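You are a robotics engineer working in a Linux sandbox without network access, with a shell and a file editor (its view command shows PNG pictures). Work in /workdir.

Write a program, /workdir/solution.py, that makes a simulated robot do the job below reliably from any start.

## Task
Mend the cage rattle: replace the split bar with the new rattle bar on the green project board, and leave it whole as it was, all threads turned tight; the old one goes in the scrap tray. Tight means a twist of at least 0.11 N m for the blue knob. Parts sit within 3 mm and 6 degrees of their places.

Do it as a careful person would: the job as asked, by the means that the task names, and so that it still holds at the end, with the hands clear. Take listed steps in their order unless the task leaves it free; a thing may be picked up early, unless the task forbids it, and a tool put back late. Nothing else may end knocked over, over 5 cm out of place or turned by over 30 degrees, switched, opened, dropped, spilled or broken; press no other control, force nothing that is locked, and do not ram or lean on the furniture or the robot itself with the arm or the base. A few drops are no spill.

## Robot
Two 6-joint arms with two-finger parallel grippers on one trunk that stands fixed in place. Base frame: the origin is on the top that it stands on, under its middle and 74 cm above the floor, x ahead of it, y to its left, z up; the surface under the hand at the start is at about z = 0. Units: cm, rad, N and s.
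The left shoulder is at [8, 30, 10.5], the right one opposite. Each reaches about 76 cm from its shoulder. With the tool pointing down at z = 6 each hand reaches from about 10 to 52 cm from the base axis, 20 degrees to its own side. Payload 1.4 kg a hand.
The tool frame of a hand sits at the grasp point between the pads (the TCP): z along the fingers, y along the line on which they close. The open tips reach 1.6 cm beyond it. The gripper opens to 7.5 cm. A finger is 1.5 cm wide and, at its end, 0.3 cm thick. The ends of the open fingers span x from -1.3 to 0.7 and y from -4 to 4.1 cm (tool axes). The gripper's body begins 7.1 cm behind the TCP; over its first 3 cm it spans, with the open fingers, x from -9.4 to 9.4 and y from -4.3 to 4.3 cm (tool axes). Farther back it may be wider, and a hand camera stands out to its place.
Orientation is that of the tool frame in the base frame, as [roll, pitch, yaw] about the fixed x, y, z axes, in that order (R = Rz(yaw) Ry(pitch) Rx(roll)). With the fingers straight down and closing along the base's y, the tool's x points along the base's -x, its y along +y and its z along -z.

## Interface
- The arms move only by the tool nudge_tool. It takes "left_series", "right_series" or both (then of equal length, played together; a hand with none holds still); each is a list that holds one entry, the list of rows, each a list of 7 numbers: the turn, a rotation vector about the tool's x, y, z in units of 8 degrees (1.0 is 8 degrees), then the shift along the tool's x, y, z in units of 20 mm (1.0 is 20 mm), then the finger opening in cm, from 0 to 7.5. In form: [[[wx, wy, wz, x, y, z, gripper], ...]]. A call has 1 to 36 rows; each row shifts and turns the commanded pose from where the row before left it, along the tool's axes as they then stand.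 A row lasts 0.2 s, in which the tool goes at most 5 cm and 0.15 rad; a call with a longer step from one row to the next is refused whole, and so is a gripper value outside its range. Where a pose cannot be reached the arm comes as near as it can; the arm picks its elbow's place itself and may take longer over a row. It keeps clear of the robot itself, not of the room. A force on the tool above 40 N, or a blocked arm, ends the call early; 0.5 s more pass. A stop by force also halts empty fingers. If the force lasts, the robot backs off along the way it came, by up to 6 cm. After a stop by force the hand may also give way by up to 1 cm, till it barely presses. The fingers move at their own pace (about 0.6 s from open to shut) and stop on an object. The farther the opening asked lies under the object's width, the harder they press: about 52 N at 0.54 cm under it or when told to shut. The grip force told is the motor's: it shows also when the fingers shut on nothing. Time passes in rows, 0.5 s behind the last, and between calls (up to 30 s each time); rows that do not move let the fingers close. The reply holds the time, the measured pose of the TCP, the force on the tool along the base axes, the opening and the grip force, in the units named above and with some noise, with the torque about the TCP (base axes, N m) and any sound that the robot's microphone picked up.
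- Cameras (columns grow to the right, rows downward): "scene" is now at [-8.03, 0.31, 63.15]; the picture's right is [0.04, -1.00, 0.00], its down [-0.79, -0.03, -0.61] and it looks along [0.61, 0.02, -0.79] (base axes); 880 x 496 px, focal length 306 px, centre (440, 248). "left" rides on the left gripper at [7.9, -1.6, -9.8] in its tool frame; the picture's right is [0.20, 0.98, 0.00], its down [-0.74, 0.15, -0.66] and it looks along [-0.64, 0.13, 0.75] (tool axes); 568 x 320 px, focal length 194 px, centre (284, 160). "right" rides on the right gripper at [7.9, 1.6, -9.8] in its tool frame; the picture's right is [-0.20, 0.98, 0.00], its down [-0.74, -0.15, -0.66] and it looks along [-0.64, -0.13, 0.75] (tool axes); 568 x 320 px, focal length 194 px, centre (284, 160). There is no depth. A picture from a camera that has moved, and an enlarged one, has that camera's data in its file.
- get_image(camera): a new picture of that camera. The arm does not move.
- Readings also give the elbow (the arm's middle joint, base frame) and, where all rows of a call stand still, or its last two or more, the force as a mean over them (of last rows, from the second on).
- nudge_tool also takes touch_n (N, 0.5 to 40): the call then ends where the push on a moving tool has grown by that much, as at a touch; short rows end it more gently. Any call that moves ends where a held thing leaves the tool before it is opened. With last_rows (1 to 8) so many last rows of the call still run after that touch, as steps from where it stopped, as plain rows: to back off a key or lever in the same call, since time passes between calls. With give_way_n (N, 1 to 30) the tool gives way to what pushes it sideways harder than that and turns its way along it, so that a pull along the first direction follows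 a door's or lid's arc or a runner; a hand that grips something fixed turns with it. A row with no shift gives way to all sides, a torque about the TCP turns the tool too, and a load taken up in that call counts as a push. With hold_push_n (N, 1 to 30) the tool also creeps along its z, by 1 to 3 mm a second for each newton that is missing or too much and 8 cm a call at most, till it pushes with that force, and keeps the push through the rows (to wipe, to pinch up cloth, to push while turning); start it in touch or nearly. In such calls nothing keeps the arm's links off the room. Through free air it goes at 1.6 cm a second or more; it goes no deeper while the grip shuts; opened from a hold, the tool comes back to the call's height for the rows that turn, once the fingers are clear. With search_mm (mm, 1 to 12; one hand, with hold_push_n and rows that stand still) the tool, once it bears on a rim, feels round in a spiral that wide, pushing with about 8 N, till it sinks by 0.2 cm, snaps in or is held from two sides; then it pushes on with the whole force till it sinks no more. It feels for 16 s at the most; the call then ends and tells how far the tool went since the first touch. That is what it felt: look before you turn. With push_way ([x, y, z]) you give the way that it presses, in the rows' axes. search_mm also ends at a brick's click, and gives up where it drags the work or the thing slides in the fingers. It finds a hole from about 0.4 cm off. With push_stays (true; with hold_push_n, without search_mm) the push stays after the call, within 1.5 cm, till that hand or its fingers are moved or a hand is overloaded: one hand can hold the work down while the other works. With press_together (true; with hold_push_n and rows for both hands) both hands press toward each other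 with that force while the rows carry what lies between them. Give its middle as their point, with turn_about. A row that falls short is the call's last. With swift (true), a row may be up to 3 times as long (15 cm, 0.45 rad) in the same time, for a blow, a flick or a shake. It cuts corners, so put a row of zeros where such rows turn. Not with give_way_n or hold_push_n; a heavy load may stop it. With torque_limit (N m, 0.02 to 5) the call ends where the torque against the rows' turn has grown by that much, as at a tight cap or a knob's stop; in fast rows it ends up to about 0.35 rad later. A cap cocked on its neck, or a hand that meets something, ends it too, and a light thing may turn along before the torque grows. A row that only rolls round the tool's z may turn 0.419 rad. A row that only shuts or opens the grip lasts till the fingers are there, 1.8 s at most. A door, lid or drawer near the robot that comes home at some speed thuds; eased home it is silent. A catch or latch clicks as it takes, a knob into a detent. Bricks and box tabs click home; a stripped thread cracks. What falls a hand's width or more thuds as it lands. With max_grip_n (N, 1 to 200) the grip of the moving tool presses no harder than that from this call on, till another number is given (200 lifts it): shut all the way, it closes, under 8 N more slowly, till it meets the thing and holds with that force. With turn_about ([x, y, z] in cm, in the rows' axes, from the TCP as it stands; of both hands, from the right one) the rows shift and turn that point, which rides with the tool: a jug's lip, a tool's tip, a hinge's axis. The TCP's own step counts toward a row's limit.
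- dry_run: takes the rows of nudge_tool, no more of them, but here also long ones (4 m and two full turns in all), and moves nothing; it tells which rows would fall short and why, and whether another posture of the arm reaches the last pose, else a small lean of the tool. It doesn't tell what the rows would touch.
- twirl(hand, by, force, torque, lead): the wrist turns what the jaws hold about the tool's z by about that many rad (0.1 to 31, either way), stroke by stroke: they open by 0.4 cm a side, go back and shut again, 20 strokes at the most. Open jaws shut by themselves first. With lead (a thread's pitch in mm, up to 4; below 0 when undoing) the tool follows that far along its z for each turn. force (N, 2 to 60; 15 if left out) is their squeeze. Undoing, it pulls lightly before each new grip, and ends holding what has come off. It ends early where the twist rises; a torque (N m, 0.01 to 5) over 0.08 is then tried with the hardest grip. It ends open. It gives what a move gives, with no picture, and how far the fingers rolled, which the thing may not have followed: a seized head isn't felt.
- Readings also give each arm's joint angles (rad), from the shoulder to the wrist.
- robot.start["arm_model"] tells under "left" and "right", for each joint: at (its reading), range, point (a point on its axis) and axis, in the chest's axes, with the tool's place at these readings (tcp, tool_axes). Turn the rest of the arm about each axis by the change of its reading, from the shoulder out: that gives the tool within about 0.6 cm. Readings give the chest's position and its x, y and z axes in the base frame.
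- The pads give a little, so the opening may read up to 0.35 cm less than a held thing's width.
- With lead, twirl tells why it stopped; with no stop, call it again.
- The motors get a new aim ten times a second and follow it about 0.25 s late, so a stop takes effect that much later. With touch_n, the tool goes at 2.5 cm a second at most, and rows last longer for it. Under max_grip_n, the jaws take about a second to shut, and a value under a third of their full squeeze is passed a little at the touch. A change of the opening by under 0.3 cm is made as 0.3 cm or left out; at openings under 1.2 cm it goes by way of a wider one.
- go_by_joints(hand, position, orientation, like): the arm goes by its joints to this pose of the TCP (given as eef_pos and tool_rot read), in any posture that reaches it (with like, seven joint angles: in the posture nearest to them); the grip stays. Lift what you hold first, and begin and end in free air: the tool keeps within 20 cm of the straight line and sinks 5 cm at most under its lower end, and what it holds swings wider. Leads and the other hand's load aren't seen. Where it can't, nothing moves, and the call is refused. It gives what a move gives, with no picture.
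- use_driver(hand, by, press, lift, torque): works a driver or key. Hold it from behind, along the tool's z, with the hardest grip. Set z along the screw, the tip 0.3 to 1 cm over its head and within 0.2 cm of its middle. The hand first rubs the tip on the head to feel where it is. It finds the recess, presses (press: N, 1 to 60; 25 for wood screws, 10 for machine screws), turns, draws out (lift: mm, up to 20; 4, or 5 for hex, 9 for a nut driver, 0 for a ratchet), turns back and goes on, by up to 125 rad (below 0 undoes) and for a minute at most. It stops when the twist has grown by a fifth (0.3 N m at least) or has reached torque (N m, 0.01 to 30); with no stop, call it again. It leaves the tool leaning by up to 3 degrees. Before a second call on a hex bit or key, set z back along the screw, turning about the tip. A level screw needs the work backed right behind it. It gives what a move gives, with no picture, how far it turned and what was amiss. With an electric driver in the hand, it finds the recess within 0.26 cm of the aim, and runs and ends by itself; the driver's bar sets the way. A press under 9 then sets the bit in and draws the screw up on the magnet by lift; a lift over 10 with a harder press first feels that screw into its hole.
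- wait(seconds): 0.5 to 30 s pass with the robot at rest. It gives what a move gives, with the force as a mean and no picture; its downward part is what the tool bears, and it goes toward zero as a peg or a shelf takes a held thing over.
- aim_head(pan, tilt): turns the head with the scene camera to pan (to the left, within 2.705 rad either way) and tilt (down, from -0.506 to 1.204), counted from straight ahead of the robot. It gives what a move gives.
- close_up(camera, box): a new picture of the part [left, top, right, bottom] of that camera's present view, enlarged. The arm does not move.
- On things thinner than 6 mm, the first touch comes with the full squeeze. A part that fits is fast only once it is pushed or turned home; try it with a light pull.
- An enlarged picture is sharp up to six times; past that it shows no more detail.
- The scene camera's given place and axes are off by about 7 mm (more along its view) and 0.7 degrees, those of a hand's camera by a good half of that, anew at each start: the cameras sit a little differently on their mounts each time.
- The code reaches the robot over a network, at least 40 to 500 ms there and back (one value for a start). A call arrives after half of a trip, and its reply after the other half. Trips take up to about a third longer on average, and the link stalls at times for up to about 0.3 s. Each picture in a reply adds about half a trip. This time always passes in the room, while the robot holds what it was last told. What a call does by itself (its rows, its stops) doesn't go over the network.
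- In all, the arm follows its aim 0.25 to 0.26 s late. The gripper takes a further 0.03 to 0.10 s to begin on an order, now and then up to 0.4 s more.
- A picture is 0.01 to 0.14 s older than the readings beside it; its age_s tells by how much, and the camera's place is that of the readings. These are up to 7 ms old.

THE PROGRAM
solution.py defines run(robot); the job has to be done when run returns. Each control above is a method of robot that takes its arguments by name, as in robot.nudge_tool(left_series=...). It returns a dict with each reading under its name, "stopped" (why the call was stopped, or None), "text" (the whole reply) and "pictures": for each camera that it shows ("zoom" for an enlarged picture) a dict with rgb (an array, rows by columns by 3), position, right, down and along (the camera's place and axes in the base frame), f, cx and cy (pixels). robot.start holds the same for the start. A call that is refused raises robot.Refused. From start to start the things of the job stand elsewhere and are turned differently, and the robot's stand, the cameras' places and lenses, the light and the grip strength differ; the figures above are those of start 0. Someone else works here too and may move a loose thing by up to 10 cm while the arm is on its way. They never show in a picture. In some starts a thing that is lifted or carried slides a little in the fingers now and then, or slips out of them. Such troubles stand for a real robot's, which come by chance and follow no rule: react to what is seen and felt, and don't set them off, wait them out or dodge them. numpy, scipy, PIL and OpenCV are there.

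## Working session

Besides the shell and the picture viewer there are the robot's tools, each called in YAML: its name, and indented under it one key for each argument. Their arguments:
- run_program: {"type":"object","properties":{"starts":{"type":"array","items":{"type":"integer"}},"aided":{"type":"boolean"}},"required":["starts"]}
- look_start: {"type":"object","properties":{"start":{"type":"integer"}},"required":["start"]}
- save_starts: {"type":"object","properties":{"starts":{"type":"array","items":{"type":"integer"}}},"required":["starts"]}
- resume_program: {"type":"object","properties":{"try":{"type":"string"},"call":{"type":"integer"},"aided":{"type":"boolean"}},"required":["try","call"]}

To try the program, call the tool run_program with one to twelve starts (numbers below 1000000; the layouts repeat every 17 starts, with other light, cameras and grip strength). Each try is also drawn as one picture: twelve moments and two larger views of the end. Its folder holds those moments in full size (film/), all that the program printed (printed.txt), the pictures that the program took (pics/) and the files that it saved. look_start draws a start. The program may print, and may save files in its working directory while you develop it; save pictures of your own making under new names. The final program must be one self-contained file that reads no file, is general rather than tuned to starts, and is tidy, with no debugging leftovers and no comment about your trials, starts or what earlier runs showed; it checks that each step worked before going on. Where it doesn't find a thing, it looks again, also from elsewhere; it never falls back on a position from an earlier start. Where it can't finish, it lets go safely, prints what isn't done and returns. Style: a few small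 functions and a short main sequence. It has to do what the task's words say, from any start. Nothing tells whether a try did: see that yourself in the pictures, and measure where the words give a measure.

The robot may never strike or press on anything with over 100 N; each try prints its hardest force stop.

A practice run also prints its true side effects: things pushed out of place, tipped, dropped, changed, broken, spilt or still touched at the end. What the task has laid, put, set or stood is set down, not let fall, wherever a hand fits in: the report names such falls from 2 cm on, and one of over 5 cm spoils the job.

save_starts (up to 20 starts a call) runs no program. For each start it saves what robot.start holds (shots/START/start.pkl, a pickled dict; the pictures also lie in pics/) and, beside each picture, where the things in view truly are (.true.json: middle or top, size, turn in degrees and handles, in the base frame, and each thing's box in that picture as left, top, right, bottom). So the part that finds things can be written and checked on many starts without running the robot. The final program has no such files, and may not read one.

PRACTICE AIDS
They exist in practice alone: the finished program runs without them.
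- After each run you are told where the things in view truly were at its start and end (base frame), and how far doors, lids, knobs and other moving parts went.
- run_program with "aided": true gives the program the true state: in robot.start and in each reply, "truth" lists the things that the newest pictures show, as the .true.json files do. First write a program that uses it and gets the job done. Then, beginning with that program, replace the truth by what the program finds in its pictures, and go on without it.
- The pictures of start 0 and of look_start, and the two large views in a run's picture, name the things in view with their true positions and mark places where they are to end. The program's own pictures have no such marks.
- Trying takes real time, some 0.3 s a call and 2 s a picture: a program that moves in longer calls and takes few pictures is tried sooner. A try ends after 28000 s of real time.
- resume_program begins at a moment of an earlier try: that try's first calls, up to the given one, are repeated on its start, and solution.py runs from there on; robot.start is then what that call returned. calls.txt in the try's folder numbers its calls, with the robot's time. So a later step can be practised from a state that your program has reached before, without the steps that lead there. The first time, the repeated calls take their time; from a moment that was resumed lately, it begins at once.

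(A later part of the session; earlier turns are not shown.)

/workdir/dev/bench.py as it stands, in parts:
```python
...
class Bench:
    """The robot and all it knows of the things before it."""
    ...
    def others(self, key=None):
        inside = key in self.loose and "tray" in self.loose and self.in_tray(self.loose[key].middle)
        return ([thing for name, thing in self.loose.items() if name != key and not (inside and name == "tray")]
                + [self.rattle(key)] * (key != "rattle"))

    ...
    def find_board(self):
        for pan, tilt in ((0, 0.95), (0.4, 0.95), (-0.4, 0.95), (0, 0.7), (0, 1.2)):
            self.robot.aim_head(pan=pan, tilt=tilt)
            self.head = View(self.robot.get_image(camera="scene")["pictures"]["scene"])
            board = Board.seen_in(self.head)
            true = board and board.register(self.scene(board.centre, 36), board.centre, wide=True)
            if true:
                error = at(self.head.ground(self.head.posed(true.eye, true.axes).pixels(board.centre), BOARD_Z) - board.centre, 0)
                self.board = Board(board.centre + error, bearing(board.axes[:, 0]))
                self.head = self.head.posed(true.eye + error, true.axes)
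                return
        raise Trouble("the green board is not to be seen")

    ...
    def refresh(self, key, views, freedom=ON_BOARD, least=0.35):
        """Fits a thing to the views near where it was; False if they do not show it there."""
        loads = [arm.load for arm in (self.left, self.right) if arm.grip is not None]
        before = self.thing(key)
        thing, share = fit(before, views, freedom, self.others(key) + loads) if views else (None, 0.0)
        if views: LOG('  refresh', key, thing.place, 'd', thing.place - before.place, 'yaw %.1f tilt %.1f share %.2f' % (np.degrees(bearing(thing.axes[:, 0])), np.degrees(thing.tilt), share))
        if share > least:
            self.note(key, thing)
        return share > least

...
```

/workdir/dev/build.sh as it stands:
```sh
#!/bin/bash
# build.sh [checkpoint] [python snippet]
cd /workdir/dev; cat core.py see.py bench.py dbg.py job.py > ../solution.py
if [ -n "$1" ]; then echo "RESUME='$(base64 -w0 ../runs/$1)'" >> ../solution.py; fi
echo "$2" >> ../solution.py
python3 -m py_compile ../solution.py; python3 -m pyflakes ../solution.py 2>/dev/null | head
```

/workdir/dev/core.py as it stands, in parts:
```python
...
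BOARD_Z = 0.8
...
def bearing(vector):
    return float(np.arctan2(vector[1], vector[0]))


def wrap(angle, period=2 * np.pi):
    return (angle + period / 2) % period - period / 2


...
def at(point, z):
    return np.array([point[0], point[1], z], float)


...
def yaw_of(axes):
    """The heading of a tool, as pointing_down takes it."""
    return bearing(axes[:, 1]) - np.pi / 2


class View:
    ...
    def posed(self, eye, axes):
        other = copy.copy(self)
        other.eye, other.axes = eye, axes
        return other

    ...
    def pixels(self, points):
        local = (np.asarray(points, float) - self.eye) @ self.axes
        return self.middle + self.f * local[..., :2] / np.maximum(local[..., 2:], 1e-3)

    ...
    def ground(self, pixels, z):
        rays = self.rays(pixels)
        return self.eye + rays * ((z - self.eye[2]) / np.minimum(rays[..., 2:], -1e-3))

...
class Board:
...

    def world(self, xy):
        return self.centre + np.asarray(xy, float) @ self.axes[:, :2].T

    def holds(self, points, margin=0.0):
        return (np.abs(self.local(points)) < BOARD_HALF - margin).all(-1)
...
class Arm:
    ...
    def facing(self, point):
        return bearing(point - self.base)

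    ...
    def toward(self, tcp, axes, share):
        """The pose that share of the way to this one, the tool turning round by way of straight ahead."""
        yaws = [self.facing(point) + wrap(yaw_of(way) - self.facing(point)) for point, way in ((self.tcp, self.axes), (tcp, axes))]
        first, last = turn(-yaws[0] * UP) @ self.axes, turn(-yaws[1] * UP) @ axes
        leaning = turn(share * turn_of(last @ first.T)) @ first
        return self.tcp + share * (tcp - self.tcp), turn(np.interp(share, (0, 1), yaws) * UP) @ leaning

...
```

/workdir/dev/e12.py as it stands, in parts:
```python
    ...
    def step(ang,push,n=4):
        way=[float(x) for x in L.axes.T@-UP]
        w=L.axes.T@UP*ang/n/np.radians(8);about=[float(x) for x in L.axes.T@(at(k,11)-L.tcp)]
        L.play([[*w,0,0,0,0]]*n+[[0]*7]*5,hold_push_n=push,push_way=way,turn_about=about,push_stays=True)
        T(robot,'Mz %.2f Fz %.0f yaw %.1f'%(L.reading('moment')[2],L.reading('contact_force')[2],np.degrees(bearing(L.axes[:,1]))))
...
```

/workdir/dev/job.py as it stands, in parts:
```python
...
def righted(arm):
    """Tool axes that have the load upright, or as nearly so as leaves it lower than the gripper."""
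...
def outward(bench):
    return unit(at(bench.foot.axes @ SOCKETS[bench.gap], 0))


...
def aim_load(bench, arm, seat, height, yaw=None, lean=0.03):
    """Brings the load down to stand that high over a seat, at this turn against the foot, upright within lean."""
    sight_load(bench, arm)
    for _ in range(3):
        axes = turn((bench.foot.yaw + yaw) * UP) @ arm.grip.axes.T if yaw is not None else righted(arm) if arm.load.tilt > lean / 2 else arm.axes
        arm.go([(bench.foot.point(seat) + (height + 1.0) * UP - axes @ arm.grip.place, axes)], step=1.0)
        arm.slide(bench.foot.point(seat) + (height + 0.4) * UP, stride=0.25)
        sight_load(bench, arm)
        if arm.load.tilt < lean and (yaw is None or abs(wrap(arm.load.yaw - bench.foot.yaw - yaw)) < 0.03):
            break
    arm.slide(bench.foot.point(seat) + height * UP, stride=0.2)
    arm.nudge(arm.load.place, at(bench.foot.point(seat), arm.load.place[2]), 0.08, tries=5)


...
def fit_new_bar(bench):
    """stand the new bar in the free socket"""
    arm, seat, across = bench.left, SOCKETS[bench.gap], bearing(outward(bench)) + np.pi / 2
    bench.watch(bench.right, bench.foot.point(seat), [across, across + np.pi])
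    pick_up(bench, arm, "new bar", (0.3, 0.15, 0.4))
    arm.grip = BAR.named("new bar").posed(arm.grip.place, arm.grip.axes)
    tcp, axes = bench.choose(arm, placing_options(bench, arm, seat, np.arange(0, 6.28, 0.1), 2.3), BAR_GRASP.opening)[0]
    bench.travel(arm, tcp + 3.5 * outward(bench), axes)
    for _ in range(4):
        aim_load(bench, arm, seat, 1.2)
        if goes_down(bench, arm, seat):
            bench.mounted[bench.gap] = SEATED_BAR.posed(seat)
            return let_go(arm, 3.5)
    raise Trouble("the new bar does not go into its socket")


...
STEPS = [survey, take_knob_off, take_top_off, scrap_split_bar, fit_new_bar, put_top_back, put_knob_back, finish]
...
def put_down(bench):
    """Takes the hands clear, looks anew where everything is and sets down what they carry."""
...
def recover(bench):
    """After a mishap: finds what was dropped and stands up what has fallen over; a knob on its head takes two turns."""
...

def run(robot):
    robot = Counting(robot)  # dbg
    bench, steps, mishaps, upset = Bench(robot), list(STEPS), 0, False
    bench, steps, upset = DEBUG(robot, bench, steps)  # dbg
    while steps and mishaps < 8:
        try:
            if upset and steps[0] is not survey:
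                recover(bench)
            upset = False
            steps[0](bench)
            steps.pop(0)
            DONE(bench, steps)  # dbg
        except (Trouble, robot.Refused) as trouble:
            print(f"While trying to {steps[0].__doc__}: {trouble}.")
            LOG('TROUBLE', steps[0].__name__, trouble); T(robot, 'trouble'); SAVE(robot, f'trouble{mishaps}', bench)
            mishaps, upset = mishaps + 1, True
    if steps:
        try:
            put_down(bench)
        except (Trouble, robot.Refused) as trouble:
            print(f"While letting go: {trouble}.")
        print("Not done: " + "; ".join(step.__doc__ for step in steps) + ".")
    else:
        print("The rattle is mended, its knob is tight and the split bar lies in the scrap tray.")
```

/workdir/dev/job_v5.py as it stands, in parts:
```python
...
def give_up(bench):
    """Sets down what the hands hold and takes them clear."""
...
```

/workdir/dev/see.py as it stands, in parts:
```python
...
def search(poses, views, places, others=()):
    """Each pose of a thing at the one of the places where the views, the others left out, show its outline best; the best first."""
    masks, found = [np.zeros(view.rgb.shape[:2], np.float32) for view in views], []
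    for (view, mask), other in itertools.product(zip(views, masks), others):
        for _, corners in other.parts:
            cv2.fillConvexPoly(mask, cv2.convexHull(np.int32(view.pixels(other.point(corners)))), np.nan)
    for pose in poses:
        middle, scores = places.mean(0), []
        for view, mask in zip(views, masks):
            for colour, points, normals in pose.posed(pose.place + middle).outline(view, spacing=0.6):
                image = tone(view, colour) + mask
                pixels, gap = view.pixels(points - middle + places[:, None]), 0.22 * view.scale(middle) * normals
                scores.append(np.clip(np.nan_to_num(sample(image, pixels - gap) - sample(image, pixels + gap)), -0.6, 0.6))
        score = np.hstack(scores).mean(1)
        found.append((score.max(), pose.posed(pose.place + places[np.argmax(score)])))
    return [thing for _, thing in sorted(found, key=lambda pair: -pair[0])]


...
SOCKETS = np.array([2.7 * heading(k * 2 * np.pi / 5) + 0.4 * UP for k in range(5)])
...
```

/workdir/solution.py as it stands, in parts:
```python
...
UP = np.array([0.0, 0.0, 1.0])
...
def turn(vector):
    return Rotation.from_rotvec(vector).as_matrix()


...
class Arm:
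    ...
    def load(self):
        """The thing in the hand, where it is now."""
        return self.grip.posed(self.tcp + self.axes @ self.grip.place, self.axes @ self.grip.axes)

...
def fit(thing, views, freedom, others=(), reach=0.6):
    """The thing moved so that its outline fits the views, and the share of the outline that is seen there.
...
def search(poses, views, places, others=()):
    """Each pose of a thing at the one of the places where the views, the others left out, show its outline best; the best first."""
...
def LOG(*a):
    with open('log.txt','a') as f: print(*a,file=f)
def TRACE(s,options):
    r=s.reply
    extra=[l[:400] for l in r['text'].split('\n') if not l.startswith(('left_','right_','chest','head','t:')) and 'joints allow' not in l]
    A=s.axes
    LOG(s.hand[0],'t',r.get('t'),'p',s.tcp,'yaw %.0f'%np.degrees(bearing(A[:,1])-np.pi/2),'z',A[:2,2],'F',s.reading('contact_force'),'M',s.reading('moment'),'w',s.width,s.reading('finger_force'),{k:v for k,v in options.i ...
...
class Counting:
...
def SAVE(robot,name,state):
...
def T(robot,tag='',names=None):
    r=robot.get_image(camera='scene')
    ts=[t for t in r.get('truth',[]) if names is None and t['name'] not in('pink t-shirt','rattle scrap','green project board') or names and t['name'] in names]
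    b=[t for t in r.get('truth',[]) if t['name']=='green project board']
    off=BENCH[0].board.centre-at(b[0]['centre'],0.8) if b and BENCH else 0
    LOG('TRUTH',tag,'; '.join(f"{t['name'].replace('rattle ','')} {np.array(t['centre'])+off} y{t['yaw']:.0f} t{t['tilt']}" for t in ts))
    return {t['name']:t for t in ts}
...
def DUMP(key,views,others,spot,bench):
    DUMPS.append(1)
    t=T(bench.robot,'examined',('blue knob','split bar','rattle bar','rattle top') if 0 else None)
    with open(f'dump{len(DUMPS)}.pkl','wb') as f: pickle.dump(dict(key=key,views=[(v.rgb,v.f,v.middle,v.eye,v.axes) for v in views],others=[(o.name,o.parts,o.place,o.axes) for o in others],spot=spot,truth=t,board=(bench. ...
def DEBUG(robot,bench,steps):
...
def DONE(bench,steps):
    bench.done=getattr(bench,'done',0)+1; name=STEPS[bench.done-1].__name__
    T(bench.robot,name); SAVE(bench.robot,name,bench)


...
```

```bash
cd /workdir/dev; python3 - <<'EOF'
def sub(f,a,b,n=1):
    s=open(f).read(); assert s.count(a)==n,(f,a,s.count(a)); open(f,'w').write(s.replace(a,b))
sub('job.py','''        axes = turn((bench.foot.yaw + yaw) * UP) @ arm.grip.axes.T if yaw is not None else righted(arm) if arm.load.tilt > lean / 2 else arm.axes
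''','''        if yaw is None:
            axes = righted(arm) if arm.load.tilt > lean / 2 else arm.axes
        else:
            axes = turn((bench.foot.yaw + yaw) * UP) @ arm.grip.axes.T
''')
sub('bench.py','''        before = self.thing(key)
        thing, share = fit(before, views, freedom, self.others(key) + loads) if views else (None, 0.0)
''','''        before = self.thing(key)  # dbg
        thing, share = fit(self.thing(key), views, freedom, self.others(key) + loads) if views else (None, 0.0)
''')
EOF
cat > head.py <<'EOF'
"""Mends the cage rattle: swaps its split bar for the new one and screws the knob back on tight.

The right hand holds the rattle's foot down and scraps the split bar; the left hand handles the knob, the top
and the new bar. Things are found by fitting their outlines to pictures, and the grid printed on the board tells
where each camera truly is. After a mishap the hands are taken clear, what fell is found and stood up again,
and the step is repeated.
"""
EOF
cat > final.py <<'EOF'
import re
src=''.join(open(f'/workdir/dev/{f}.py').read() for f in ('head','core','see','bench','job'))
keep=[l for l in src.split('\n') if not re.search(r'\b(LOG|T|TRACE|DUMP|SAVE)\(|# dbg',l)]
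open('/workdir/solution.py','w').write('\n'.join(keep))
EOF
python3 final.py; cd ..; python3 -m py_compile solution.py; python3 -m pyflakes solution.py; wc solution.py; awk 'length>128{print FILENAME":"FNR": "length}' solution.py; python3 - <<'EOF'
import ast,re
s=open('/workdir/solution.py').read(); t=ast.parse(s)
names=set()
for n in ast.walk(t):
    if isinstance(n,(ast.FunctionDef,ast.ClassDef)): names.add(n.name)
    if isinstance(n,ast.Name) and n.id.isupper(): names.add(n.id)
print([n for n in names if len(re.findall(r'\b'+n+r'\b',s))<2])
for f in ast.walk(t):
    if isinstance(f,ast.FunctionDef):
        st={n.id for n in ast.walk(f) if isinstance(n,ast.Name) and isinstance(n.ctx,ast.Store)}|{a.arg for a in f.args.args}
        ld={n.id for n in ast.walk(f) if isinstance(n,ast.Name) and isinstance(n.ctx,ast.Load)}
        if st-ld-{'_'}: print(f.name,st-ld-{'_'})
        if f.end_lineno-f.lineno>20: print('long',f.name,f.end_lineno-f.lineno)
EOF
```

```text
 1619  9387 78225 solution.py
solution.py:335: 131
solution.py:615: 132
solution.py:802: 130
['run', 'world']
long fit 27
long pick_up_fallen 24
long park 23
long hold_foot 26
long register 30
long outline 24
long examine 23
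python3.13: No module named pyflakes
```

```bash
cd /workdir/dev; python3 - <<'EOF'
def sub(f,a,b,n=1):
    s=open(f).read(); assert s.count(a)==n,(f,a,s.count(a)); open(f,'w').write(s.replace(a,b))
sub('core.py','''    def world(self, xy):
        return self.centre + np.asarray(xy, float) @ self.axes[:, :2].T

''','')
sub('core.py','''        yaws = [self.facing(point) + wrap(yaw_of(way) - self.facing(point)) for point, way in ((self.tcp, self.axes), (tcp, axes))]
''','''        yaws = [self.facing(point) + wrap(yaw_of(way) - self.facing(point))
                for point, way in ((self.tcp, self.axes), (tcp, axes))]
''')
sub('see.py','''"""Each pose of a thing at the one of the places where the views, the others left out, show its outline best; the best first."""''',
 '''"""Each pose of a thing, put at the place where the views show its outline best; the best of them first."""''')
sub('bench.py','''                error = at(self.head.ground(self.head.posed(true.eye, true.axes).pixels(board.centre), BOARD_Z) - board.centre, 0)
''','''                pixel = self.head.posed(true.eye, true.axes).pixels(board.centre)
                error = at(self.head.ground(pixel, BOARD_Z) - board.centre, 0)
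''')
sub('job.py','''    arm, seat, across = bench.left, SOCKETS[bench.gap], bearing(outward(bench)) + np.pi / 2
''','''    if bench.gap in bench.mounted:
        return
    arm, seat, across = bench.left, SOCKETS[bench.gap], bearing(outward(bench)) + np.pi / 2
''')
s=open('job.py').read()
i=s.index('def run(robot):')
s=s[:i]+'''def give_up(bench, steps):
    """Sets down what the hands carry and tells what is left to do."""
    try:
        if steps[0] is not survey:
            put_down(bench)
    except (Trouble, bench.robot.Refused) as trouble:
        print(f"While letting go: {trouble}.")
    print("Not done: " + "; ".join(step.__doc__ for step in steps) + ".")


def run(robot):
    robot = Counting(robot)  # dbg
    bench, steps, mishaps, upset = Bench(robot), list(STEPS), 0, False
    bench, steps, upset = DEBUG(robot, bench, steps)  # dbg
    while steps and mishaps < 8:
        try:
            if upset and steps[0] is not survey:
                recover(bench)
            upset = False
            steps[0](bench)
            steps.pop(0)
            DONE(bench, steps)  # dbg
        except (Trouble, robot.Refused) as trouble:
            print(f"While trying to {steps[0].__doc__}: {trouble}.")
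            LOG('TROUBLE', steps[0].__name__, trouble); T(robot, 'trouble'); SAVE(robot, f'trouble{mishaps}', bench)
            mishaps, upset = mishaps + 1, True
    if steps:
        give_up(bench, steps)
    else:
        print("The rattle is mended, its knob is tight and the split bar lies in the scrap tray.")
'''
open('job.py','w').write(s)
EOF
python3 final.py; cd ..; python3 -m py_compile solution.py; grep -nE 'dbg|LOG|open\(|truth|pickle' solution.py; python3 - <<'EOF'
import ast,builtins
s=open('/workdir/solution.py').read(); t=ast.parse(s)
defined=set(dir(builtins))
for n in ast.walk(t):
    if isinstance(n,(ast.FunctionDef,ast.ClassDef)): defined.add(n.name)
    if isinstance(n,ast.Name) and isinstance(n.ctx,ast.Store): defined.add(n.id)
    if isinstance(n,ast.arg): defined.add(n.arg)
    if isinstance(n,ast.alias): defined.add(n.asname or n.name)
    if isinstance(n,ast.ExceptHandler): defined.add(n.name)
used={n.id for n in ast.walk(t) if isinstance(n,ast.Name) and isinstance(n.ctx,ast.Load)}
print('undefined',used-defined,'unused imports',[n.asname or n.name for n in ast.walk(t) if isinstance(n,ast.alias) and (n.asname or n.name) not in used])
EOF
cp solution.py dev/final_1.py
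```

```text
undefined set() unused imports []
```

run_program:
  starts: [102,103,104,105,106,107,108,109,119,122,127,130]

```text
start 102: the program ran to its end; ended at 1055 s after 604 calls; force stops 0; side effects: none; picture: runs/060_start102/film.png
truly, at the start (base frame, cm): rattle bar middle [26.3, 3.6, 4.8], turned 90.0 degrees; rattle bar middle [26.3, 0.4, 4.8], turned 90.0 degrees; rattle bar middle [28.5, 15.0, 4.4], turned 90.0 degrees; rattle top middle [28.5, 2.0, 8.7], turned 90.0 degrees; blue knob middle [28.5, 2.0, 11.1], turned 90.0 degrees; rattle scrap top [28.5, -12.5, 1.2], turned 90.0 degrees; scrap tray middle [28.5, -12.5, 1.9], turned 90.0 degrees; rattle foot middle [28.5, 2.0, 5.7], turned 90.0 degrees; green project board middle [28.5, 2.0, 1.2], turned 90.0 degrees; pink t-shirt middle [13.9, 50.7, 3.2], its own corners (two of the hem, then the upper outer ends) [[24.1, 53.4, 0.2], [15.2, 54.9, 0.1], [6.6, 57.9, 0.3], [17.7, 41.4, 0.1]], the middle of its top edge [4.3, 47.3, 0.9], 23% lying open
truly, at the end (base frame, cm): red rattle ring middle [29.3, 1.9, 3.0], turned 93.0 degrees; rattle bar middle [30.0, 4.5, 4.8], turned 91.0 degrees; rattle bar middle [27.1, 3.4, 4.8], turned 92.0 degrees; rattle bar middle [27.2, 0.3, 4.8], turned 93.0 degrees; rattle bar middle [30.3, -0.6, 4.8], turned 92.0 degrees; rattle top middle [29.3, 1.9, 8.7], turned 93.0 degrees; blue knob middle [29.3, 1.9, 11.1], turned 136.0 degrees; split bar middle [28.1, -13.1, 1.7], turned 127.0 degrees; rattle scrap top [28.9, -12.5, 1.2], turned 90.0 degrees; scrap tray middle [28.9, -12.5, 1.9], turned 90.0 degrees; pink t-shirt middle [13.9, 50.7, 3.2], its own corners (two of the hem, then the upper outer ends) [[24.1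, 53.4, 0.2], [15.2, 54.9, 0.1], [6.6, 57.9, 0.3], [17.7, 41.4, 0.1]], the middle of its top edge [4.3, 47.3, 0.9], 23% lying open; rattle foot middle [29.3, 1.9, 5.7], turned 93.0 degrees; green project board middle [29.0, 2.0, 1.2], turned 90.0 degrees
The knob has taken a twist of 0.23 N m.
The rattle is mended, its knob is tight and the split bar lies in the scrap tray.

start 103: the program ran to its end; ended at 1085 s after 594 calls; force stops 0; side effects: none; picture: runs/060_start103/film.png
truly, at the start (base frame, cm): red rattle ring middle [33.5, -3.0, 3.0], turned 90.0 degrees; rattle bar middle [31.3, -1.4, 4.8], turned 90.0 degrees; rattle bar middle [31.3, -4.6, 4.8], turned 90.0 degrees; rattle bar middle [33.5, 10.0, 4.4], turned 90.0 degrees; rattle top middle [33.5, -3.0, 8.7], turned 90.0 degrees; blue knob middle [33.5, -3.0, 11.1], turned 90.0 degrees; rattle scrap top [33.5, -17.5, 1.2], turned 90.0 degrees; scrap tray middle [33.5, -17.5, 1.9], turned 90.0 degrees; pink t-shirt middle [18.9, 45.7, 3.2], its own corners (two of the hem, then the upper outer ends) [[29.1, 48.4, 0.2], [20.2, 49.9, 0.1], [11.6, 52.9, 0.3], [22.7, 36.4, 0.1]], the middle of its top edge [9.3, 42.3, 0.9], 23% lying open; rattle foot middle [33.5, -3.0, 5.7], turned 90.0 degrees; green project board middle [33.5, -3.0, 1.2], turned 90.0 degrees
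truly, at the end (base frame, cm): red rattle ring middle [34.5, -3.2, 3.0], turned 84.0 degrees; rattle bar middle [35.7, -0.9, 4.8], turned 81.0 degrees; rattle bar middle [32.6, -1.4, 4.8], turned 80.0 degrees; rattle bar middle [32.1, -4.5, 4.8], turned 79.0 degrees; rattle bar middle [34.9, -6.0, 4.8], turned 78.0 degrees; rattle top middle [34.5, -3.3, 8.7], turned 80.0 degrees; blue knob middle [34.5, -3.3, 11.1], turned 85.0 degrees; split bar middle [33.3, -17.7, 1.7], turned 114.0 degrees; rattle scrap top [33.7, -17.6, 1.2], turned 90.0 degrees; scrap tray middle [33.7, -17.6, 1.9], turned 90.0 degrees; pink t-shirt middle [18.9, 45.7, 3.2], its own corners (two of the hem, then the upper outer ends) [[29.1, 48.4, 0.2], [20.2, 49.9, 0.1], [11.6, 52.9, 0.3], [22.7, 36.4, 0.1]], the middle of its top edge [9.3, 42.3, 0.9], 23% lying open; rattle foot middle [34.5, -3.3, 5.7], turned 81.0 degrees; green project board middle [33.7, -3.1, 1.2], turned 90.0 degrees
The knob has taken a twist of 0.21 N m.
The rattle is mended, its knob is tight and the split bar lies in the scrap tray.

start 104: the program ran to its end; ended at 1310 s after 636 calls; force stops 0; side effects: none; picture: runs/060_start104/film.png
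truly, at the start (base frame, cm): red rattle ring middle [38.5, 2.0, 3.0], turned 90.0 degrees; rattle bar middle [36.3, 3.6, 4.8], turned 90.0 degrees; rattle bar middle [36.3, 0.4, 4.8], turned 90.0 degrees; rattle bar middle [38.5, 15.0, 4.4], turned 90.0 degrees; rattle top middle [38.5, 2.0, 8.7], turned 90.0 degrees; blue knob middle [38.5, 2.0, 11.1], turned 90.0 degrees; rattle scrap top [38.5, -12.5, 1.2], turned 90.0 degrees; scrap tray middle [38.5, -12.5, 1.9], turned 90.0 degrees; pink t-shirt middle [23.9, 50.7, 3.2], its own corners (two of the hem, then the upper outer ends) [[34.1, 53.4, 0.2], [25.2, 54.9, 0.1], [16.6, 57.9, 0.3], [27.7, 41.4, 0.1]], the middle of its top edge [14.3, 47.3, 0.9], 23% lying open; rattle foot middle [38.5, 2.0, 5.7], turned 90.0 degrees; green project board middle [38.5, 2.0, 1.2], turned 90.0 degrees
truly, at the end (base frame, cm): red rattle ring middle [39.6, 1.7, 3.0], turned 86.0 degrees; yellow rattle ring middle [39.6, 1.7, 4.5], turned 86.0 degrees; rattle bar middle [40.6, 4.2, 4.8], turned 90.0 degrees; rattle bar middle [37.5, 3.4, 4.8], turned 91.0 degrees; rattle bar middle [37.3, 0.3, 4.8], turned 91.0 degrees; rattle bar middle [40.2, -0.9, 4.8], turned 89.0 degrees; rattle top middle [39.6, 1.6, 8.7], turned 86.0 degrees; blue knob middle [39.6, 1.7, 11.1], turned 73.0 degrees; split bar middle [38.8, -10.8, 1.7], turned -65.0 degrees; rattle scrap top [38.5, -9.6, 1.2], turned 84.0 degrees; pink t-shirt middle [23.9, 50.7, 3.2], its own corners (two of the hem, then the upper outer ends) [[34.1, 53.4, 0.2], [25.2, 54.9, 0.1], [16.6, 57.9, 0.3], [27.7, 41.4, 0.1]], the middle of its top edge [14.3, 47.3, 0.9], 23% lying open; scrap tray middle [38.5, -9.6, 1.9], turned 84.0 degrees; rattle foot middle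 [39.6, 1.7, 5.7], turned 86.0 degrees; green project board middle [38.8, 1.9, 1.2], turned 90.0 degrees; coloured pencil middle [-8.1, -51.1, 9.0], turned 20.0 degrees
While trying to screw the knob on tight: the right hand does not see the rattle.
The knob has taken a twist of 0.22 N m.
The rattle is mended, its knob is tight and the split bar lies in the scrap tray.

start 105: the program ran to its end; ended at 978 s after 577 calls; force stops 0; side effects: none; picture: runs/060_start105/film.png
truly, at the start (base frame, cm): rattle bar middle [26.3, 3.6, 4.8], turned 90.0 degrees; rattle bar middle [26.3, 0.4, 4.8], turned 90.0 degrees; rattle bar middle [28.5, 15.0, 4.4], turned 90.0 degrees; rattle top middle [28.5, 2.0, 8.7], turned 90.0 degrees; blue knob middle [28.5, 2.0, 11.1], turned 90.0 degrees; rattle scrap top [28.5, -12.5, 1.2], turned 90.0 degrees; scrap tray middle [28.5, -12.5, 1.9], turned 90.0 degrees; rattle foot middle [28.5, 2.0, 5.7], turned 90.0 degrees; green project board middle [28.5, 2.0, 1.2], turned 90.0 degrees; pink t-shirt middle [13.9, 50.7, 3.2], its own corners (two of the hem, then the upper outer ends) [[24.1, 53.4, 0.2], [15.2, 54.9, 0.1], [6.6, 57.9, 0.3], [17.7, 41.4, 0.1]], the middle of its top edge [4.3, 47.3, 0.9], 23% lying open
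truly, at the end (base frame, cm): red rattle ring middle [29.4, 1.7, 3.0], turned 84.0 degrees; rattle bar middle [27.4, 3.5, 4.8], turned 83.0 degrees; rattle bar middle [27.1, 0.4, 4.8], turned 87.0 degrees; rattle bar middle [30.0, -0.9, 4.8], turned 84.0 degrees; rattle top middle [29.4, 1.7, 8.7], turned 85.0 degrees; blue knob middle [29.4, 1.7, 11.1], turned 91.0 degrees; split bar middle [28.6, -12.9, 1.7], turned 129.0 degrees; rattle scrap top [28.8, -12.6, 1.2], turned 90.0 degrees; scrap tray middle [28.8, -12.6, 1.9], turned 90.0 degrees; pink t-shirt middle [13.9, 50.7, 3.2], its own corners (two of the hem, then the upper outer ends) [[24.1, 53.4, 0.2], [15.2, 54.9, 0.1], [6.6, 57.9, 0.3], [17.7, 41.4, 0.1]], the middle of its top edge [4.3, 47.3, 0.9], 23% lying open; rattle foot middle [29.4, 1.7, 5.7], turned 85.0 degrees; green project board middle [28.8, 1.9, 1.2], turned 90.0 degrees
The knob has taken a twist of 0.23 N m.
The rattle is mended, its knob is tight and the split bar lies in the scrap tray.

start 106: the program ran to its end; ended at 1135 s after 638 calls; force stops 0; side effects: none; picture: runs/060_start106/film.png
truly, at the start (base frame, cm): rattle bar middle [31.3, -1.4, 4.8], turned 90.0 degrees; rattle bar middle [31.3, -4.6, 4.8], turned 90.0 degrees; rattle bar middle [33.5, 10.0, 4.4], turned 90.0 degrees; rattle top middle [33.5, -3.0, 8.7], turned 90.0 degrees; blue knob middle [33.5, -3.0, 11.1], turned 90.0 degrees; rattle scrap top [33.5, -17.5, 1.2], turned 90.0 degrees; scrap tray middle [33.5, -17.5, 1.9], turned 90.0 degrees; pink t-shirt middle [18.9, 45.7, 3.2], its own corners (two of the hem, then the upper outer ends) [[29.1, 48.4, 0.2], [20.2, 49.9, 0.1], [11.6, 52.9, 0.3], [22.7, 36.4,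 0.1]], the middle of its top edge [9.3, 42.3, 0.9], 23% lying open; rattle foot middle [33.5, -3.0, 5.7], turned 90.0 degrees; green project board middle [33.5, -3.0, 1.2], turned 90.0 degrees
truly, at the end (base frame, cm): red rattle ring middle [35.0, -3.6, 3.0], turned 79.0 degrees; rattle bar middle [36.3, -1.2, 4.8], turned 80.0 degrees; rattle bar middle [33.2, -1.6, 4.8], turned 79.0 degrees; rattle bar middle [32.6, -4.7, 4.8], turned 82.0 degrees; rattle bar middle [35.3, -6.2, 4.8], turned 82.0 degrees; rattle top middle [35.0, -3.6, 8.7], turned 79.0 degrees; blue knob middle [35.0, -3.5, 11.1], turned 125.0 degrees; split bar middle [33.0, -17.9, 1.7], turned 116.0 degrees; rattle scrap top [33.6, -17.5, 1.2], turned 90.0 degrees; scrap tray middle [33.6, -17.5, 1.9], turned 90.0 degrees; pink t-shirt middle [18.9, 45.7, 3.2], its own corners (two of the hem, then the upper outer ends) [[29.1, 48.4, 0.2], [20.2, 49.9, 0.1], [11.6, 52.9, 0.3], [22.7, 36.4, 0.1]], the middle of its top edge [9.3, 42.3, 0.9], 23% lying open; rattle foot middle [35.0, -3.5, 5.7], turned 79.0 degrees; green project board middle [34.0, -3.1, 1.2], turned 90.0 degrees
The knob has taken a twist of 0.21 N m.
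The rattle is mended, its knob is tight and the split bar lies in the scrap tray.

start 107: the program ran to its end; ended at 1271 s after 708 calls; force stops 0; side effects: none; picture: runs/060_start107/film.png
truly, at the start (base frame, cm): red rattle ring middle [38.5, 2.0, 3.0], turned 90.0 degrees; rattle bar middle [39.3, 4.6, 4.8], turned 90.0 degrees; rattle bar middle [36.3, 3.6, 4.8], turned 90.0 degrees; rattle bar middle [36.3, 0.4, 4.8], turned 90.0 degrees; rattle bar middle [38.5, 15.0, 4.4], turned 90.0 degrees; rattle top middle [38.5, 2.0, 8.7], turned 90.0 degrees; blue knob middle [38.5, 2.0, 11.1], turned 90.0 degrees; rattle scrap top [38.5, -12.5, 1.2], turned 90.0 degrees; scrap tray middle [38.5, -12.5, 1.9], turned 90.0 degrees; pink t-shirt middle [23.9, 50.7, 3.2], its own corners (two of the hem, then the upper outer ends) [[34.1, 53.4, 0.2], [25.2, 54.9, 0.1], [16.6, 57.9, 0.3], [27.7, 41.4, 0.1]], the middle of its top edge [14.3, 47.3, 0.9], 23% lying open; rattle foot middle [38.5, 2.0, 5.7], turned 90.0 degrees; green project board middle [38.5, 2.0, 1.2], turned 90.0 degrees
truly, at the end (base frame, cm): red rattle ring middle [39.8, 1.8, 3.0], turned 89.0 degrees; yellow rattle ring middle [39.7, 1.8, 4.5], turned 89.0 degrees; rattle bar middle [40.7, 4.3, 4.8], turned 89.0 degrees; rattle bar middle [37.6, 3.3, 4.8], turned 89.0 degrees; rattle bar middle [37.6, 0.2, 4.8], turned 90.0 degrees; rattle bar middle [40.6, -0.8, 4.8], turned 90.0 degrees; rattle top middle [39.8, 1.7, 8.7], turned 89.0 degrees; blue knob middle [39.8, 1.7, 11.1], turned 94.0 degrees; split bar middle [38.6, -12.5, 1.7], turned 118.0 degrees; rattle scrap top [39.1, -12.3, 1.2], turned 90.0 degrees; pink t-shirt middle [23.9, 50.7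, 3.2], its own corners (two of the hem, then the upper outer ends) [[34.1, 53.4, 0.2], [25.2, 54.9, 0.1], [16.6, 57.9, 0.3], [27.7, 41.4, 0.1]], the middle of its top edge [14.3, 47.3, 0.9], 23% lying open; scrap tray middle [39.1, -12.3, 1.9], turned 90.0 degrees; green project board middle [39.0, 2.2, 1.2], turned 90.0 degrees; rattle foot middle [39.8, 1.7, 5.7], turned 90.0 degrees; coloured pencil middle [-8.1, -51.1, 9.0], turned 20.0 degrees
The knob has taken a twist of 0.23 N m.
The rattle is mended, its knob is tight and the split bar lies in the scrap tray.

start 108: the program ran to its end; ended at 1122 s after 646 calls; force stops 0; side effects: none; picture: runs/060_start108/film.png
truly, at the start (base frame, cm): rattle bar middle [31.3, -1.4, 4.8], turned 90.0 degrees; rattle bar middle [31.3, -4.6, 4.8], turned 90.0 degrees; rattle bar middle [33.5, 10.0, 4.4], turned 90.0 degrees; rattle top middle [33.5, -3.0, 8.7], turned 90.0 degrees; blue knob middle [33.5, -3.0, 11.1], turned 90.0 degrees; rattle scrap top [33.5, -17.5, 1.2], turned 90.0 degrees; scrap tray middle [33.5, -17.5, 1.9], turned 90.0 degrees; pink t-shirt middle [18.9, 45.7, 3.2], its own corners (two of the hem, then the upper outer ends) [[29.1, 48.4, 0.2], [20.2, 49.9, 0.1], [11.6, 52.9, 0.3], [22.7, 36.4, 0.1]], the middle of its top edge [9.3, 42.3, 0.9], 23% lying open; rattle foot middle [33.5, -3.0, 5.7], turned 90.0 degrees; green project board middle [33.5, -3.0, 1.2], turned 90.0 degrees
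truly, at the end (base frame, cm): red rattle ring middle [34.8, -3.2, 3.0], turned 92.0 degrees; rattle bar middle [35.7, -0.7, 4.8], turned 87.0 degrees; rattle bar middle [32.7, -1.5, 4.8], turned 88.0 degrees; rattle bar middle [32.5, -4.7, 4.8], turned 86.0 degrees; rattle bar middle [35.5, -5.8, 4.8], turned 92.0 degrees; rattle top middle [34.8, -3.2, 8.7], turned 87.0 degrees; blue knob middle [34.8, -3.2, 11.1], turned 130.0 degrees; split bar middle [34.1, -17.3, 1.7], turned 115.0 degrees; rattle scrap top [34.0, -17.5, 1.2], turned 90.0 degrees; scrap tray middle [34.0, -17.5, 1.9], turned 90.0 degrees; pink t-shirt middle [18.9, 45.7, 3.2], its own corners (two of the hem, then the upper outer ends) [[29.1, 48.4, 0.2], [20.2, 49.9, 0.1], [11.6, 52.9, 0.3], [22.7, 36.4, 0.1]], the middle of its top edge [9.3, 42.3, 0.9], 23% lying open; rattle foot middle [34.8, -3.2, 5.7], turned 88.0 degrees; green project board middle [34.0, -3.0, 1.2], turned 90.0 degrees
While trying to put the top back: the left arm was stopped on its way (stopped in row 7 (left hand): the held thing left the tool; the commanded pose is now the measured one).
The knob has taken a twist of 0.21 N m.
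The rattle is mended, its knob is tight and the split bar lies in the scrap tray.

start 109: the program ran to its end; ended at 1237 s after 658 calls; force stops 0; side effects: none; picture: runs/060_start109/film.png
truly, at the start (base frame, cm): red rattle ring middle [38.5, 2.0, 3.0], turned 90.0 degrees; rattle bar middle [39.3, 4.6, 4.8], turned 90.0 degrees; rattle bar middle [36.3, 3.6, 4.8], turned 90.0 degrees; rattle bar middle [36.3, 0.4, 4.8], turned 90.0 degrees; rattle bar middle [38.5, 15.0, 4.4], turned 90.0 degrees; rattle top middle [38.5, 2.0, 8.7], turned 90.0 degrees; blue knob middle [38.5, 2.0, 11.1], turned 90.0 degrees; rattle scrap top [38.5, -12.5, 1.2], turned 90.0 degrees; scrap tray middle [38.5, -12.5, 1.9], turned 90.0 degrees; pink t-shirt middle [23.9, 50.7, 3.2], its own corners (two of the hem, then the upper outer ends) [[34.1, 53.4, 0.2], [25.2, 54.9, 0.1], [16.6, 57.9, 0.3], [27.7, 41.4, 0.1]], the middle of its top edge [14.3, 47.3, 0.9], 23% lying open; rattle foot middle [38.5, 2.0, 5.7], turned 90.0 degrees; green project board middle [38.5, 2.0, 1.2], turned 90.0 degrees
truly, at the end (base frame, cm): red rattle ring middle [39.2, 1.5, 3.0], turned 85.0 degrees; yellow rattle ring middle [39.2, 1.5, 4.5], turned 85.0 degrees; rattle bar middle [40.3, 4.0, 4.8], turned 83.0 degrees; rattle bar middle [37.2, 3.3, 4.8], turned 85.0 degrees; rattle bar middle [36.9, 0.1, 4.8], turned 85.0 degrees; rattle bar middle [39.9, -1.1, 4.8], turned 83.0 degrees; rattle top middle [39.2, 1.5, 8.7], turned 85.0 degrees; blue knob middle [39.2, 1.5, 11.1], turned 103.0 degrees; split bar middle [38.0, -12.9, 1.7], turned 118.0 degrees; rattle scrap top [38.7, -12.7, 1.2], turned 90.0 degrees; scrap tray middle [38.7, -12.7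, 1.9], turned 90.0 degrees; pink t-shirt middle [23.9, 50.7, 3.2], its own corners (two of the hem, then the upper outer ends) [[34.1, 53.4, 0.2], [25.2, 54.9, 0.1], [16.6, 57.9, 0.3], [27.7, 41.4, 0.1]], the middle of its top edge [14.3, 47.3, 0.9], 23% lying open; rattle foot middle [39.2, 1.5, 5.7], turned 86.0 degrees; green project board middle [38.7, 1.8, 1.2], turned 90.0 degrees
The knob has taken a twist of 0.21 N m.
The rattle is mended, its knob is tight and the split bar lies in the scrap tray.

start 119: the program ran to its end; ended at 986 s after 611 calls; force stops 0; side effects: none; picture: runs/060_start119/film.png
truly, at the start (base frame, cm): rattle bar middle [26.3, 3.6, 4.8], turned 90.0 degrees; rattle bar middle [26.3, 0.4, 4.8], turned 90.0 degrees; rattle bar middle [28.5, 15.0, 4.4], turned 90.0 degrees; rattle top middle [28.5, 2.0, 8.7], turned 90.0 degrees; blue knob middle [28.5, 2.0, 11.1], turned 90.0 degrees; rattle scrap top [28.5, -12.5, 1.2], turned 90.0 degrees; scrap tray middle [28.5, -12.5, 1.9], turned 90.0 degrees; rattle foot middle [28.5, 2.0, 5.7], turned 90.0 degrees; green project board middle [28.5, 2.0, 1.2], turned 90.0 degrees; pink t-shirt middle [13.9, 50.7, 3.2], its own corners (two of the hem, then the upper outer ends) [[24.1, 53.4, 0.2], [15.2, 54.9, 0.1], [6.6, 57.9, 0.3], [17.7, 41.4, 0.1]], the middle of its top edge [4.3, 47.3, 0.9], 23% lying open
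truly, at the end (base frame, cm): red rattle ring middle [29.4, 1.8, 3.0], turned 86.0 degrees; rattle bar middle [27.3, 3.5, 4.8], turned 87.0 degrees; rattle bar middle [27.1, 0.4, 4.8], turned 86.0 degrees; rattle bar middle [30.0, -0.8, 4.8], turned 86.0 degrees; rattle top middle [29.4, 1.8, 8.7], turned 86.0 degrees; blue knob middle [29.4, 1.8, 11.1], turned 99.0 degrees; split bar middle [28.4, -12.9, 1.7], turned 127.0 degrees; rattle scrap top [28.9, -12.6, 1.2], turned 90.0 degrees; scrap tray middle [28.9, -12.6, 1.9], turned 90.0 degrees; pink t-shirt middle [13.9, 50.7, 3.2], its own corners (two of the hem, then the upper outer ends) [[24.1, 53.4, 0.2], [15.2, 54.9, 0.1], [6.6, 57.9, 0.3], [17.7, 41.4, 0.1]], the middle of its top edge [4.3, 47.3, 0.9], 23% lying open; rattle foot middle [29.4, 1.8, 5.7], turned 86.0 degrees; green project board middle [28.9, 1.9, 1.2], turned 90.0 degrees
The knob has taken a twist of 0.21 N m.
The rattle is mended, its knob is tight and the split bar lies in the scrap tray.

start 122: the program ran to its end; ended at 1057 s after 612 calls; force stops 0; side effects: none; picture: runs/060_start122/film.png
truly, at the start (base frame, cm): rattle bar middle [26.3, 3.6, 4.8], turned 90.0 degrees; rattle bar middle [26.3, 0.4, 4.8], turned 90.0 degrees; rattle bar middle [28.5, 15.0, 4.4], turned 90.0 degrees; rattle top middle [28.5, 2.0, 8.7], turned 90.0 degrees; blue knob middle [28.5, 2.0, 11.1], turned 90.0 degrees; rattle scrap top [28.5, -12.5, 1.2], turned 90.0 degrees; scrap tray middle [28.5, -12.5, 1.9], turned 90.0 degrees; rattle foot middle [28.5, 2.0, 5.7], turned 90.0 degrees; green project board middle [28.5, 2.0, 1.2], turned 90.0 degrees; pink t-shirt middle [13.9, 50.7, 3.2], its own corners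 (two of the hem, then the upper outer ends) [[24.1, 53.4, 0.2], [15.2, 54.9, 0.1], [6.6, 57.9, 0.3], [17.7, 41.4, 0.1]], the middle of its top edge [4.3, 47.3, 0.9], 23% lying open
truly, at the end (base frame, cm): red rattle ring middle [29.3, 1.8, 3.0], turned 77.0 degrees; rattle bar middle [27.6, 3.8, 4.8], turned 75.0 degrees; rattle bar middle [26.9, 0.7, 4.8], turned 76.0 degrees; rattle bar middle [29.6, -0.9, 4.8], turned 76.0 degrees; rattle top middle [29.4, 1.7, 8.7], turned 77.0 degrees; blue knob middle [29.4, 1.8, 11.1], turned 67.0 degrees; split bar middle [28.5, -12.6, 1.7], turned 129.0 degrees; rattle scrap top [28.6, -12.5, 1.2], turned 90.0 degrees; scrap tray middle [28.6, -12.5, 1.9], turned 90.0 degrees; pink t-shirt middle [13.9, 50.7, 3.2], its own corners (two of the hem, then the upper outer ends) [[24.1, 53.4, 0.2], [15.2, 54.9, 0.1], [6.6, 57.9, 0.3], [17.7, 41.4, 0.1]], the middle of its top edge [4.3, 47.3, 0.9], 23% lying open; rattle foot middle [29.4, 1.8, 5.7], turned 77.0 degrees; green project board middle [28.6, 2.0, 1.2], turned 90.0 degrees
The knob has taken a twist of 0.23 N m.
The rattle is mended, its knob is tight and the split bar lies in the scrap tray.

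start 127: the program ran to its end; ended at 1070 s after 602 calls; force stops 0; side effects: none; picture: runs/060_start127/film.png
truly, at the start (base frame, cm): rattle bar middle [31.3, -1.4, 4.8], turned 90.0 degrees; rattle bar middle [31.3, -4.6, 4.8], turned 90.0 degrees; rattle bar middle [33.5, 10.0, 4.4], turned 90.0 degrees; rattle top middle [33.5, -3.0, 8.7], turned 90.0 degrees; blue knob middle [33.5, -3.0, 11.1], turned 90.0 degrees; rattle scrap top [33.5, -17.5, 1.2], turned 90.0 degrees; scrap tray middle [33.5, -17.5, 1.9], turned 90.0 degrees; pink t-shirt middle [18.9, 45.7, 3.2], its own corners (two of the hem, then the upper outer ends) [[29.1, 48.4, 0.2], [20.2, 49.9, 0.1], [11.6, 52.9, 0.3], [22.7, 36.4, 0.1]], the middle of its top edge [9.3, 42.3, 0.9], 23% lying open; rattle foot middle [33.5, -3.0, 5.7], turned 90.0 degrees; green project board middle [33.5, -3.0, 1.2], turned 90.0 degrees
truly, at the end (base frame, cm): red rattle ring middle [34.4, -3.4, 3.0], turned 88.0 degrees; rattle bar middle [35.4, -0.9, 4.8], turned 88.0 degrees; rattle bar middle [32.3, -1.7, 4.8], turned 88.0 degrees; rattle bar middle [32.2, -4.9, 4.8], turned 89.0 degrees; rattle bar middle [35.2, -6.0, 4.8], turned 90.0 degrees; rattle top middle [34.5, -3.4, 8.7], turned 88.0 degrees; blue knob middle [34.5, -3.4, 11.1], turned 126.0 degrees; split bar middle [34.1, -17.5, 1.7], turned 112.0 degrees; rattle scrap top [34.0, -17.6, 1.2], turned 90.0 degrees; scrap tray middle [34.0, -17.6, 1.9], turned 90.0 degrees; pink t-shirt middle [18.9, 45.7, 3.2], its own corners (two of the hem, then the upper outer ends) [[29.1, 48.4, 0.2], [20.2, 49.9, 0.1], [11.6, 52.9, 0.3], [22.7, 36.4, 0.1]], the middle of its top edge [9.3, 42.3, 0.9], 23%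 lying open; rattle foot middle [34.5, -3.4, 5.7], turned 89.0 degrees; green project board middle [34.0, -3.1, 1.2], turned 90.0 degrees
The knob has taken a twist of 0.23 N m.
The rattle is mended, its knob is tight and the split bar lies in the scrap tray.

start 130: the program ran to its end; ended at 1266 s after 619 calls; force stops 0; side effects: none; picture: runs/060_start130/film.png
truly, at the start (base frame, cm): rattle bar middle [36.3, 3.6, 4.8], turned 90.0 degrees; rattle bar middle [36.3, 0.4, 4.8], turned 90.0 degrees; rattle bar middle [38.5, 15.0, 4.4], turned 90.0 degrees; rattle top middle [38.5, 2.0, 8.7], turned 90.0 degrees; blue knob middle [38.5, 2.0, 11.1], turned 90.0 degrees; rattle scrap top [38.5, -12.5, 1.2], turned 90.0 degrees; scrap tray middle [38.5, -12.5, 1.9], turned 90.0 degrees; pink t-shirt middle [23.9, 50.7, 3.2], its own corners (two of the hem, then the upper outer ends) [[34.1, 53.4, 0.2], [25.2, 54.9, 0.1], [16.6, 57.9, 0.3], [27.7, 41.4, 0.1]], the middle of its top edge [14.3, 47.3, 0.9], 23% lying open; rattle foot middle [38.5, 2.0, 5.7], turned 90.0 degrees; green project board middle [38.5, 2.0, 1.2], turned 90.0 degrees
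truly, at the end (base frame, cm): red rattle ring middle [39.8, 1.6, 3.0], turned 80.0 degrees; yellow rattle ring middle [39.8, 1.6, 4.5], turned 80.0 degrees; rattle bar middle [41.2, 3.9, 4.8], turned 79.0 degrees; rattle bar middle [38.0, 3.5, 4.8], turned 79.0 degrees; rattle bar middle [37.5, 0.4, 4.8], turned 81.0 degrees; rattle bar middle [40.2, -1.1, 4.8], turned 79.0 degrees; rattle top middle [39.9, 1.5, 8.7], turned 80.0 degrees; blue knob middle [39.9, 1.5, 11.1], turned 105.0 degrees; split bar middle [38.6, -12.7, 1.7], turned 118.0 degrees; rattle scrap top [39.0, -12.6, 1.2], turned 90.0 degrees; pink t-shirt middle [23.9, 50.7, 3.2], its own corners (two of the hem, then the upper outer ends) [[34.1, 53.4, 0.2], [25.2, 54.9, 0.1], [16.6, 57.9, 0.3], [27.7, 41.4, 0.1]], the middle of its top edge [14.3, 47.3, 0.9], 23% lying open; scrap tray middle [39.0, -12.6, 1.9], turned 90.0 degrees; green project board middle [39.0, 1.9, 1.2], turned 90.0 degrees; rattle foot middle [39.9, 1.5, 5.7], turned 80.0 degrees
The knob has taken a twist of 0.24 N m.
The rattle is mended, its knob is tight and the split bar lies in the scrap tray.
```

View /workdir/runs/060_start104/film.png

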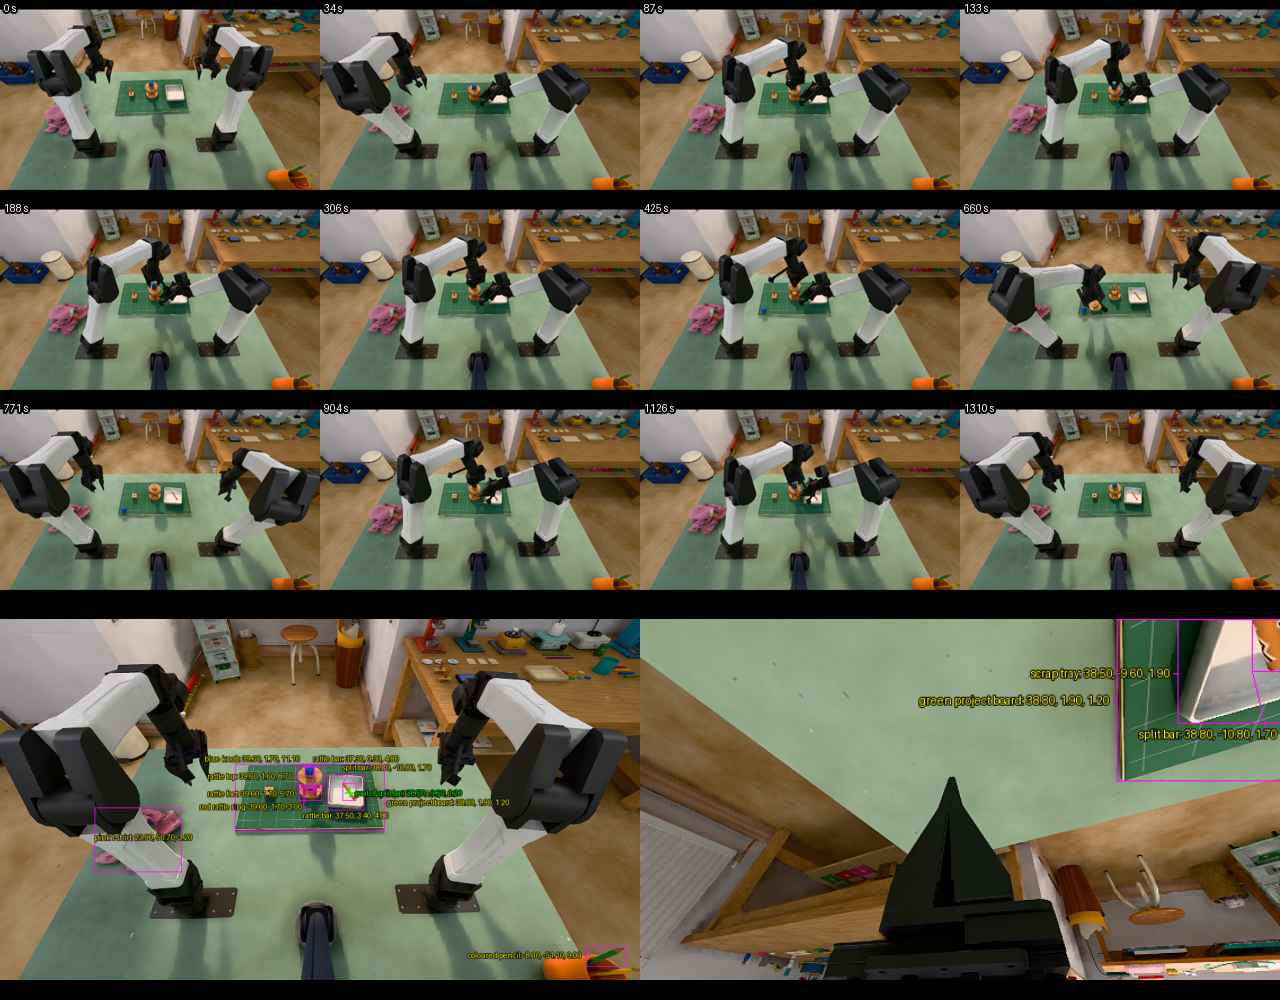

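```bash
cd /workdir; dev/build.sh; ls runs/060_start104/pics | grep -E 'zoom.png' | tr '\n' ' '
```

```text
003_zoom.png 007_zoom.png 010_zoom.png 011_zoom.png 012_zoom.png 013_zoom.png 014_zoom.png 016_zoom.png 017_zoom.png 258_zoom.png 287_zoom.png 288_zoom.png 306_zoom.png 314_zoom.png 325_zoom.png 348_zoom.png 351_zoom.png 352_zoom.png 353_zoom.png 356_zoom.png 359_zoom.png 414_zoom.png 418_zoom.png 422_zoom.png 426_zoom.png 427_zoom.png 428_zoom.png 430_zoom.png 431_zoom.png 432_zoom.png 433_zoom.png 434_zoom.png 435_zoom.png 436_zoom.png 437_zoom.png 440_zoom.png 443_zoom.png 446_zoom.png 447_zoom.png 448_zoom.png 452_zoom.png 695_zoom.png 
```

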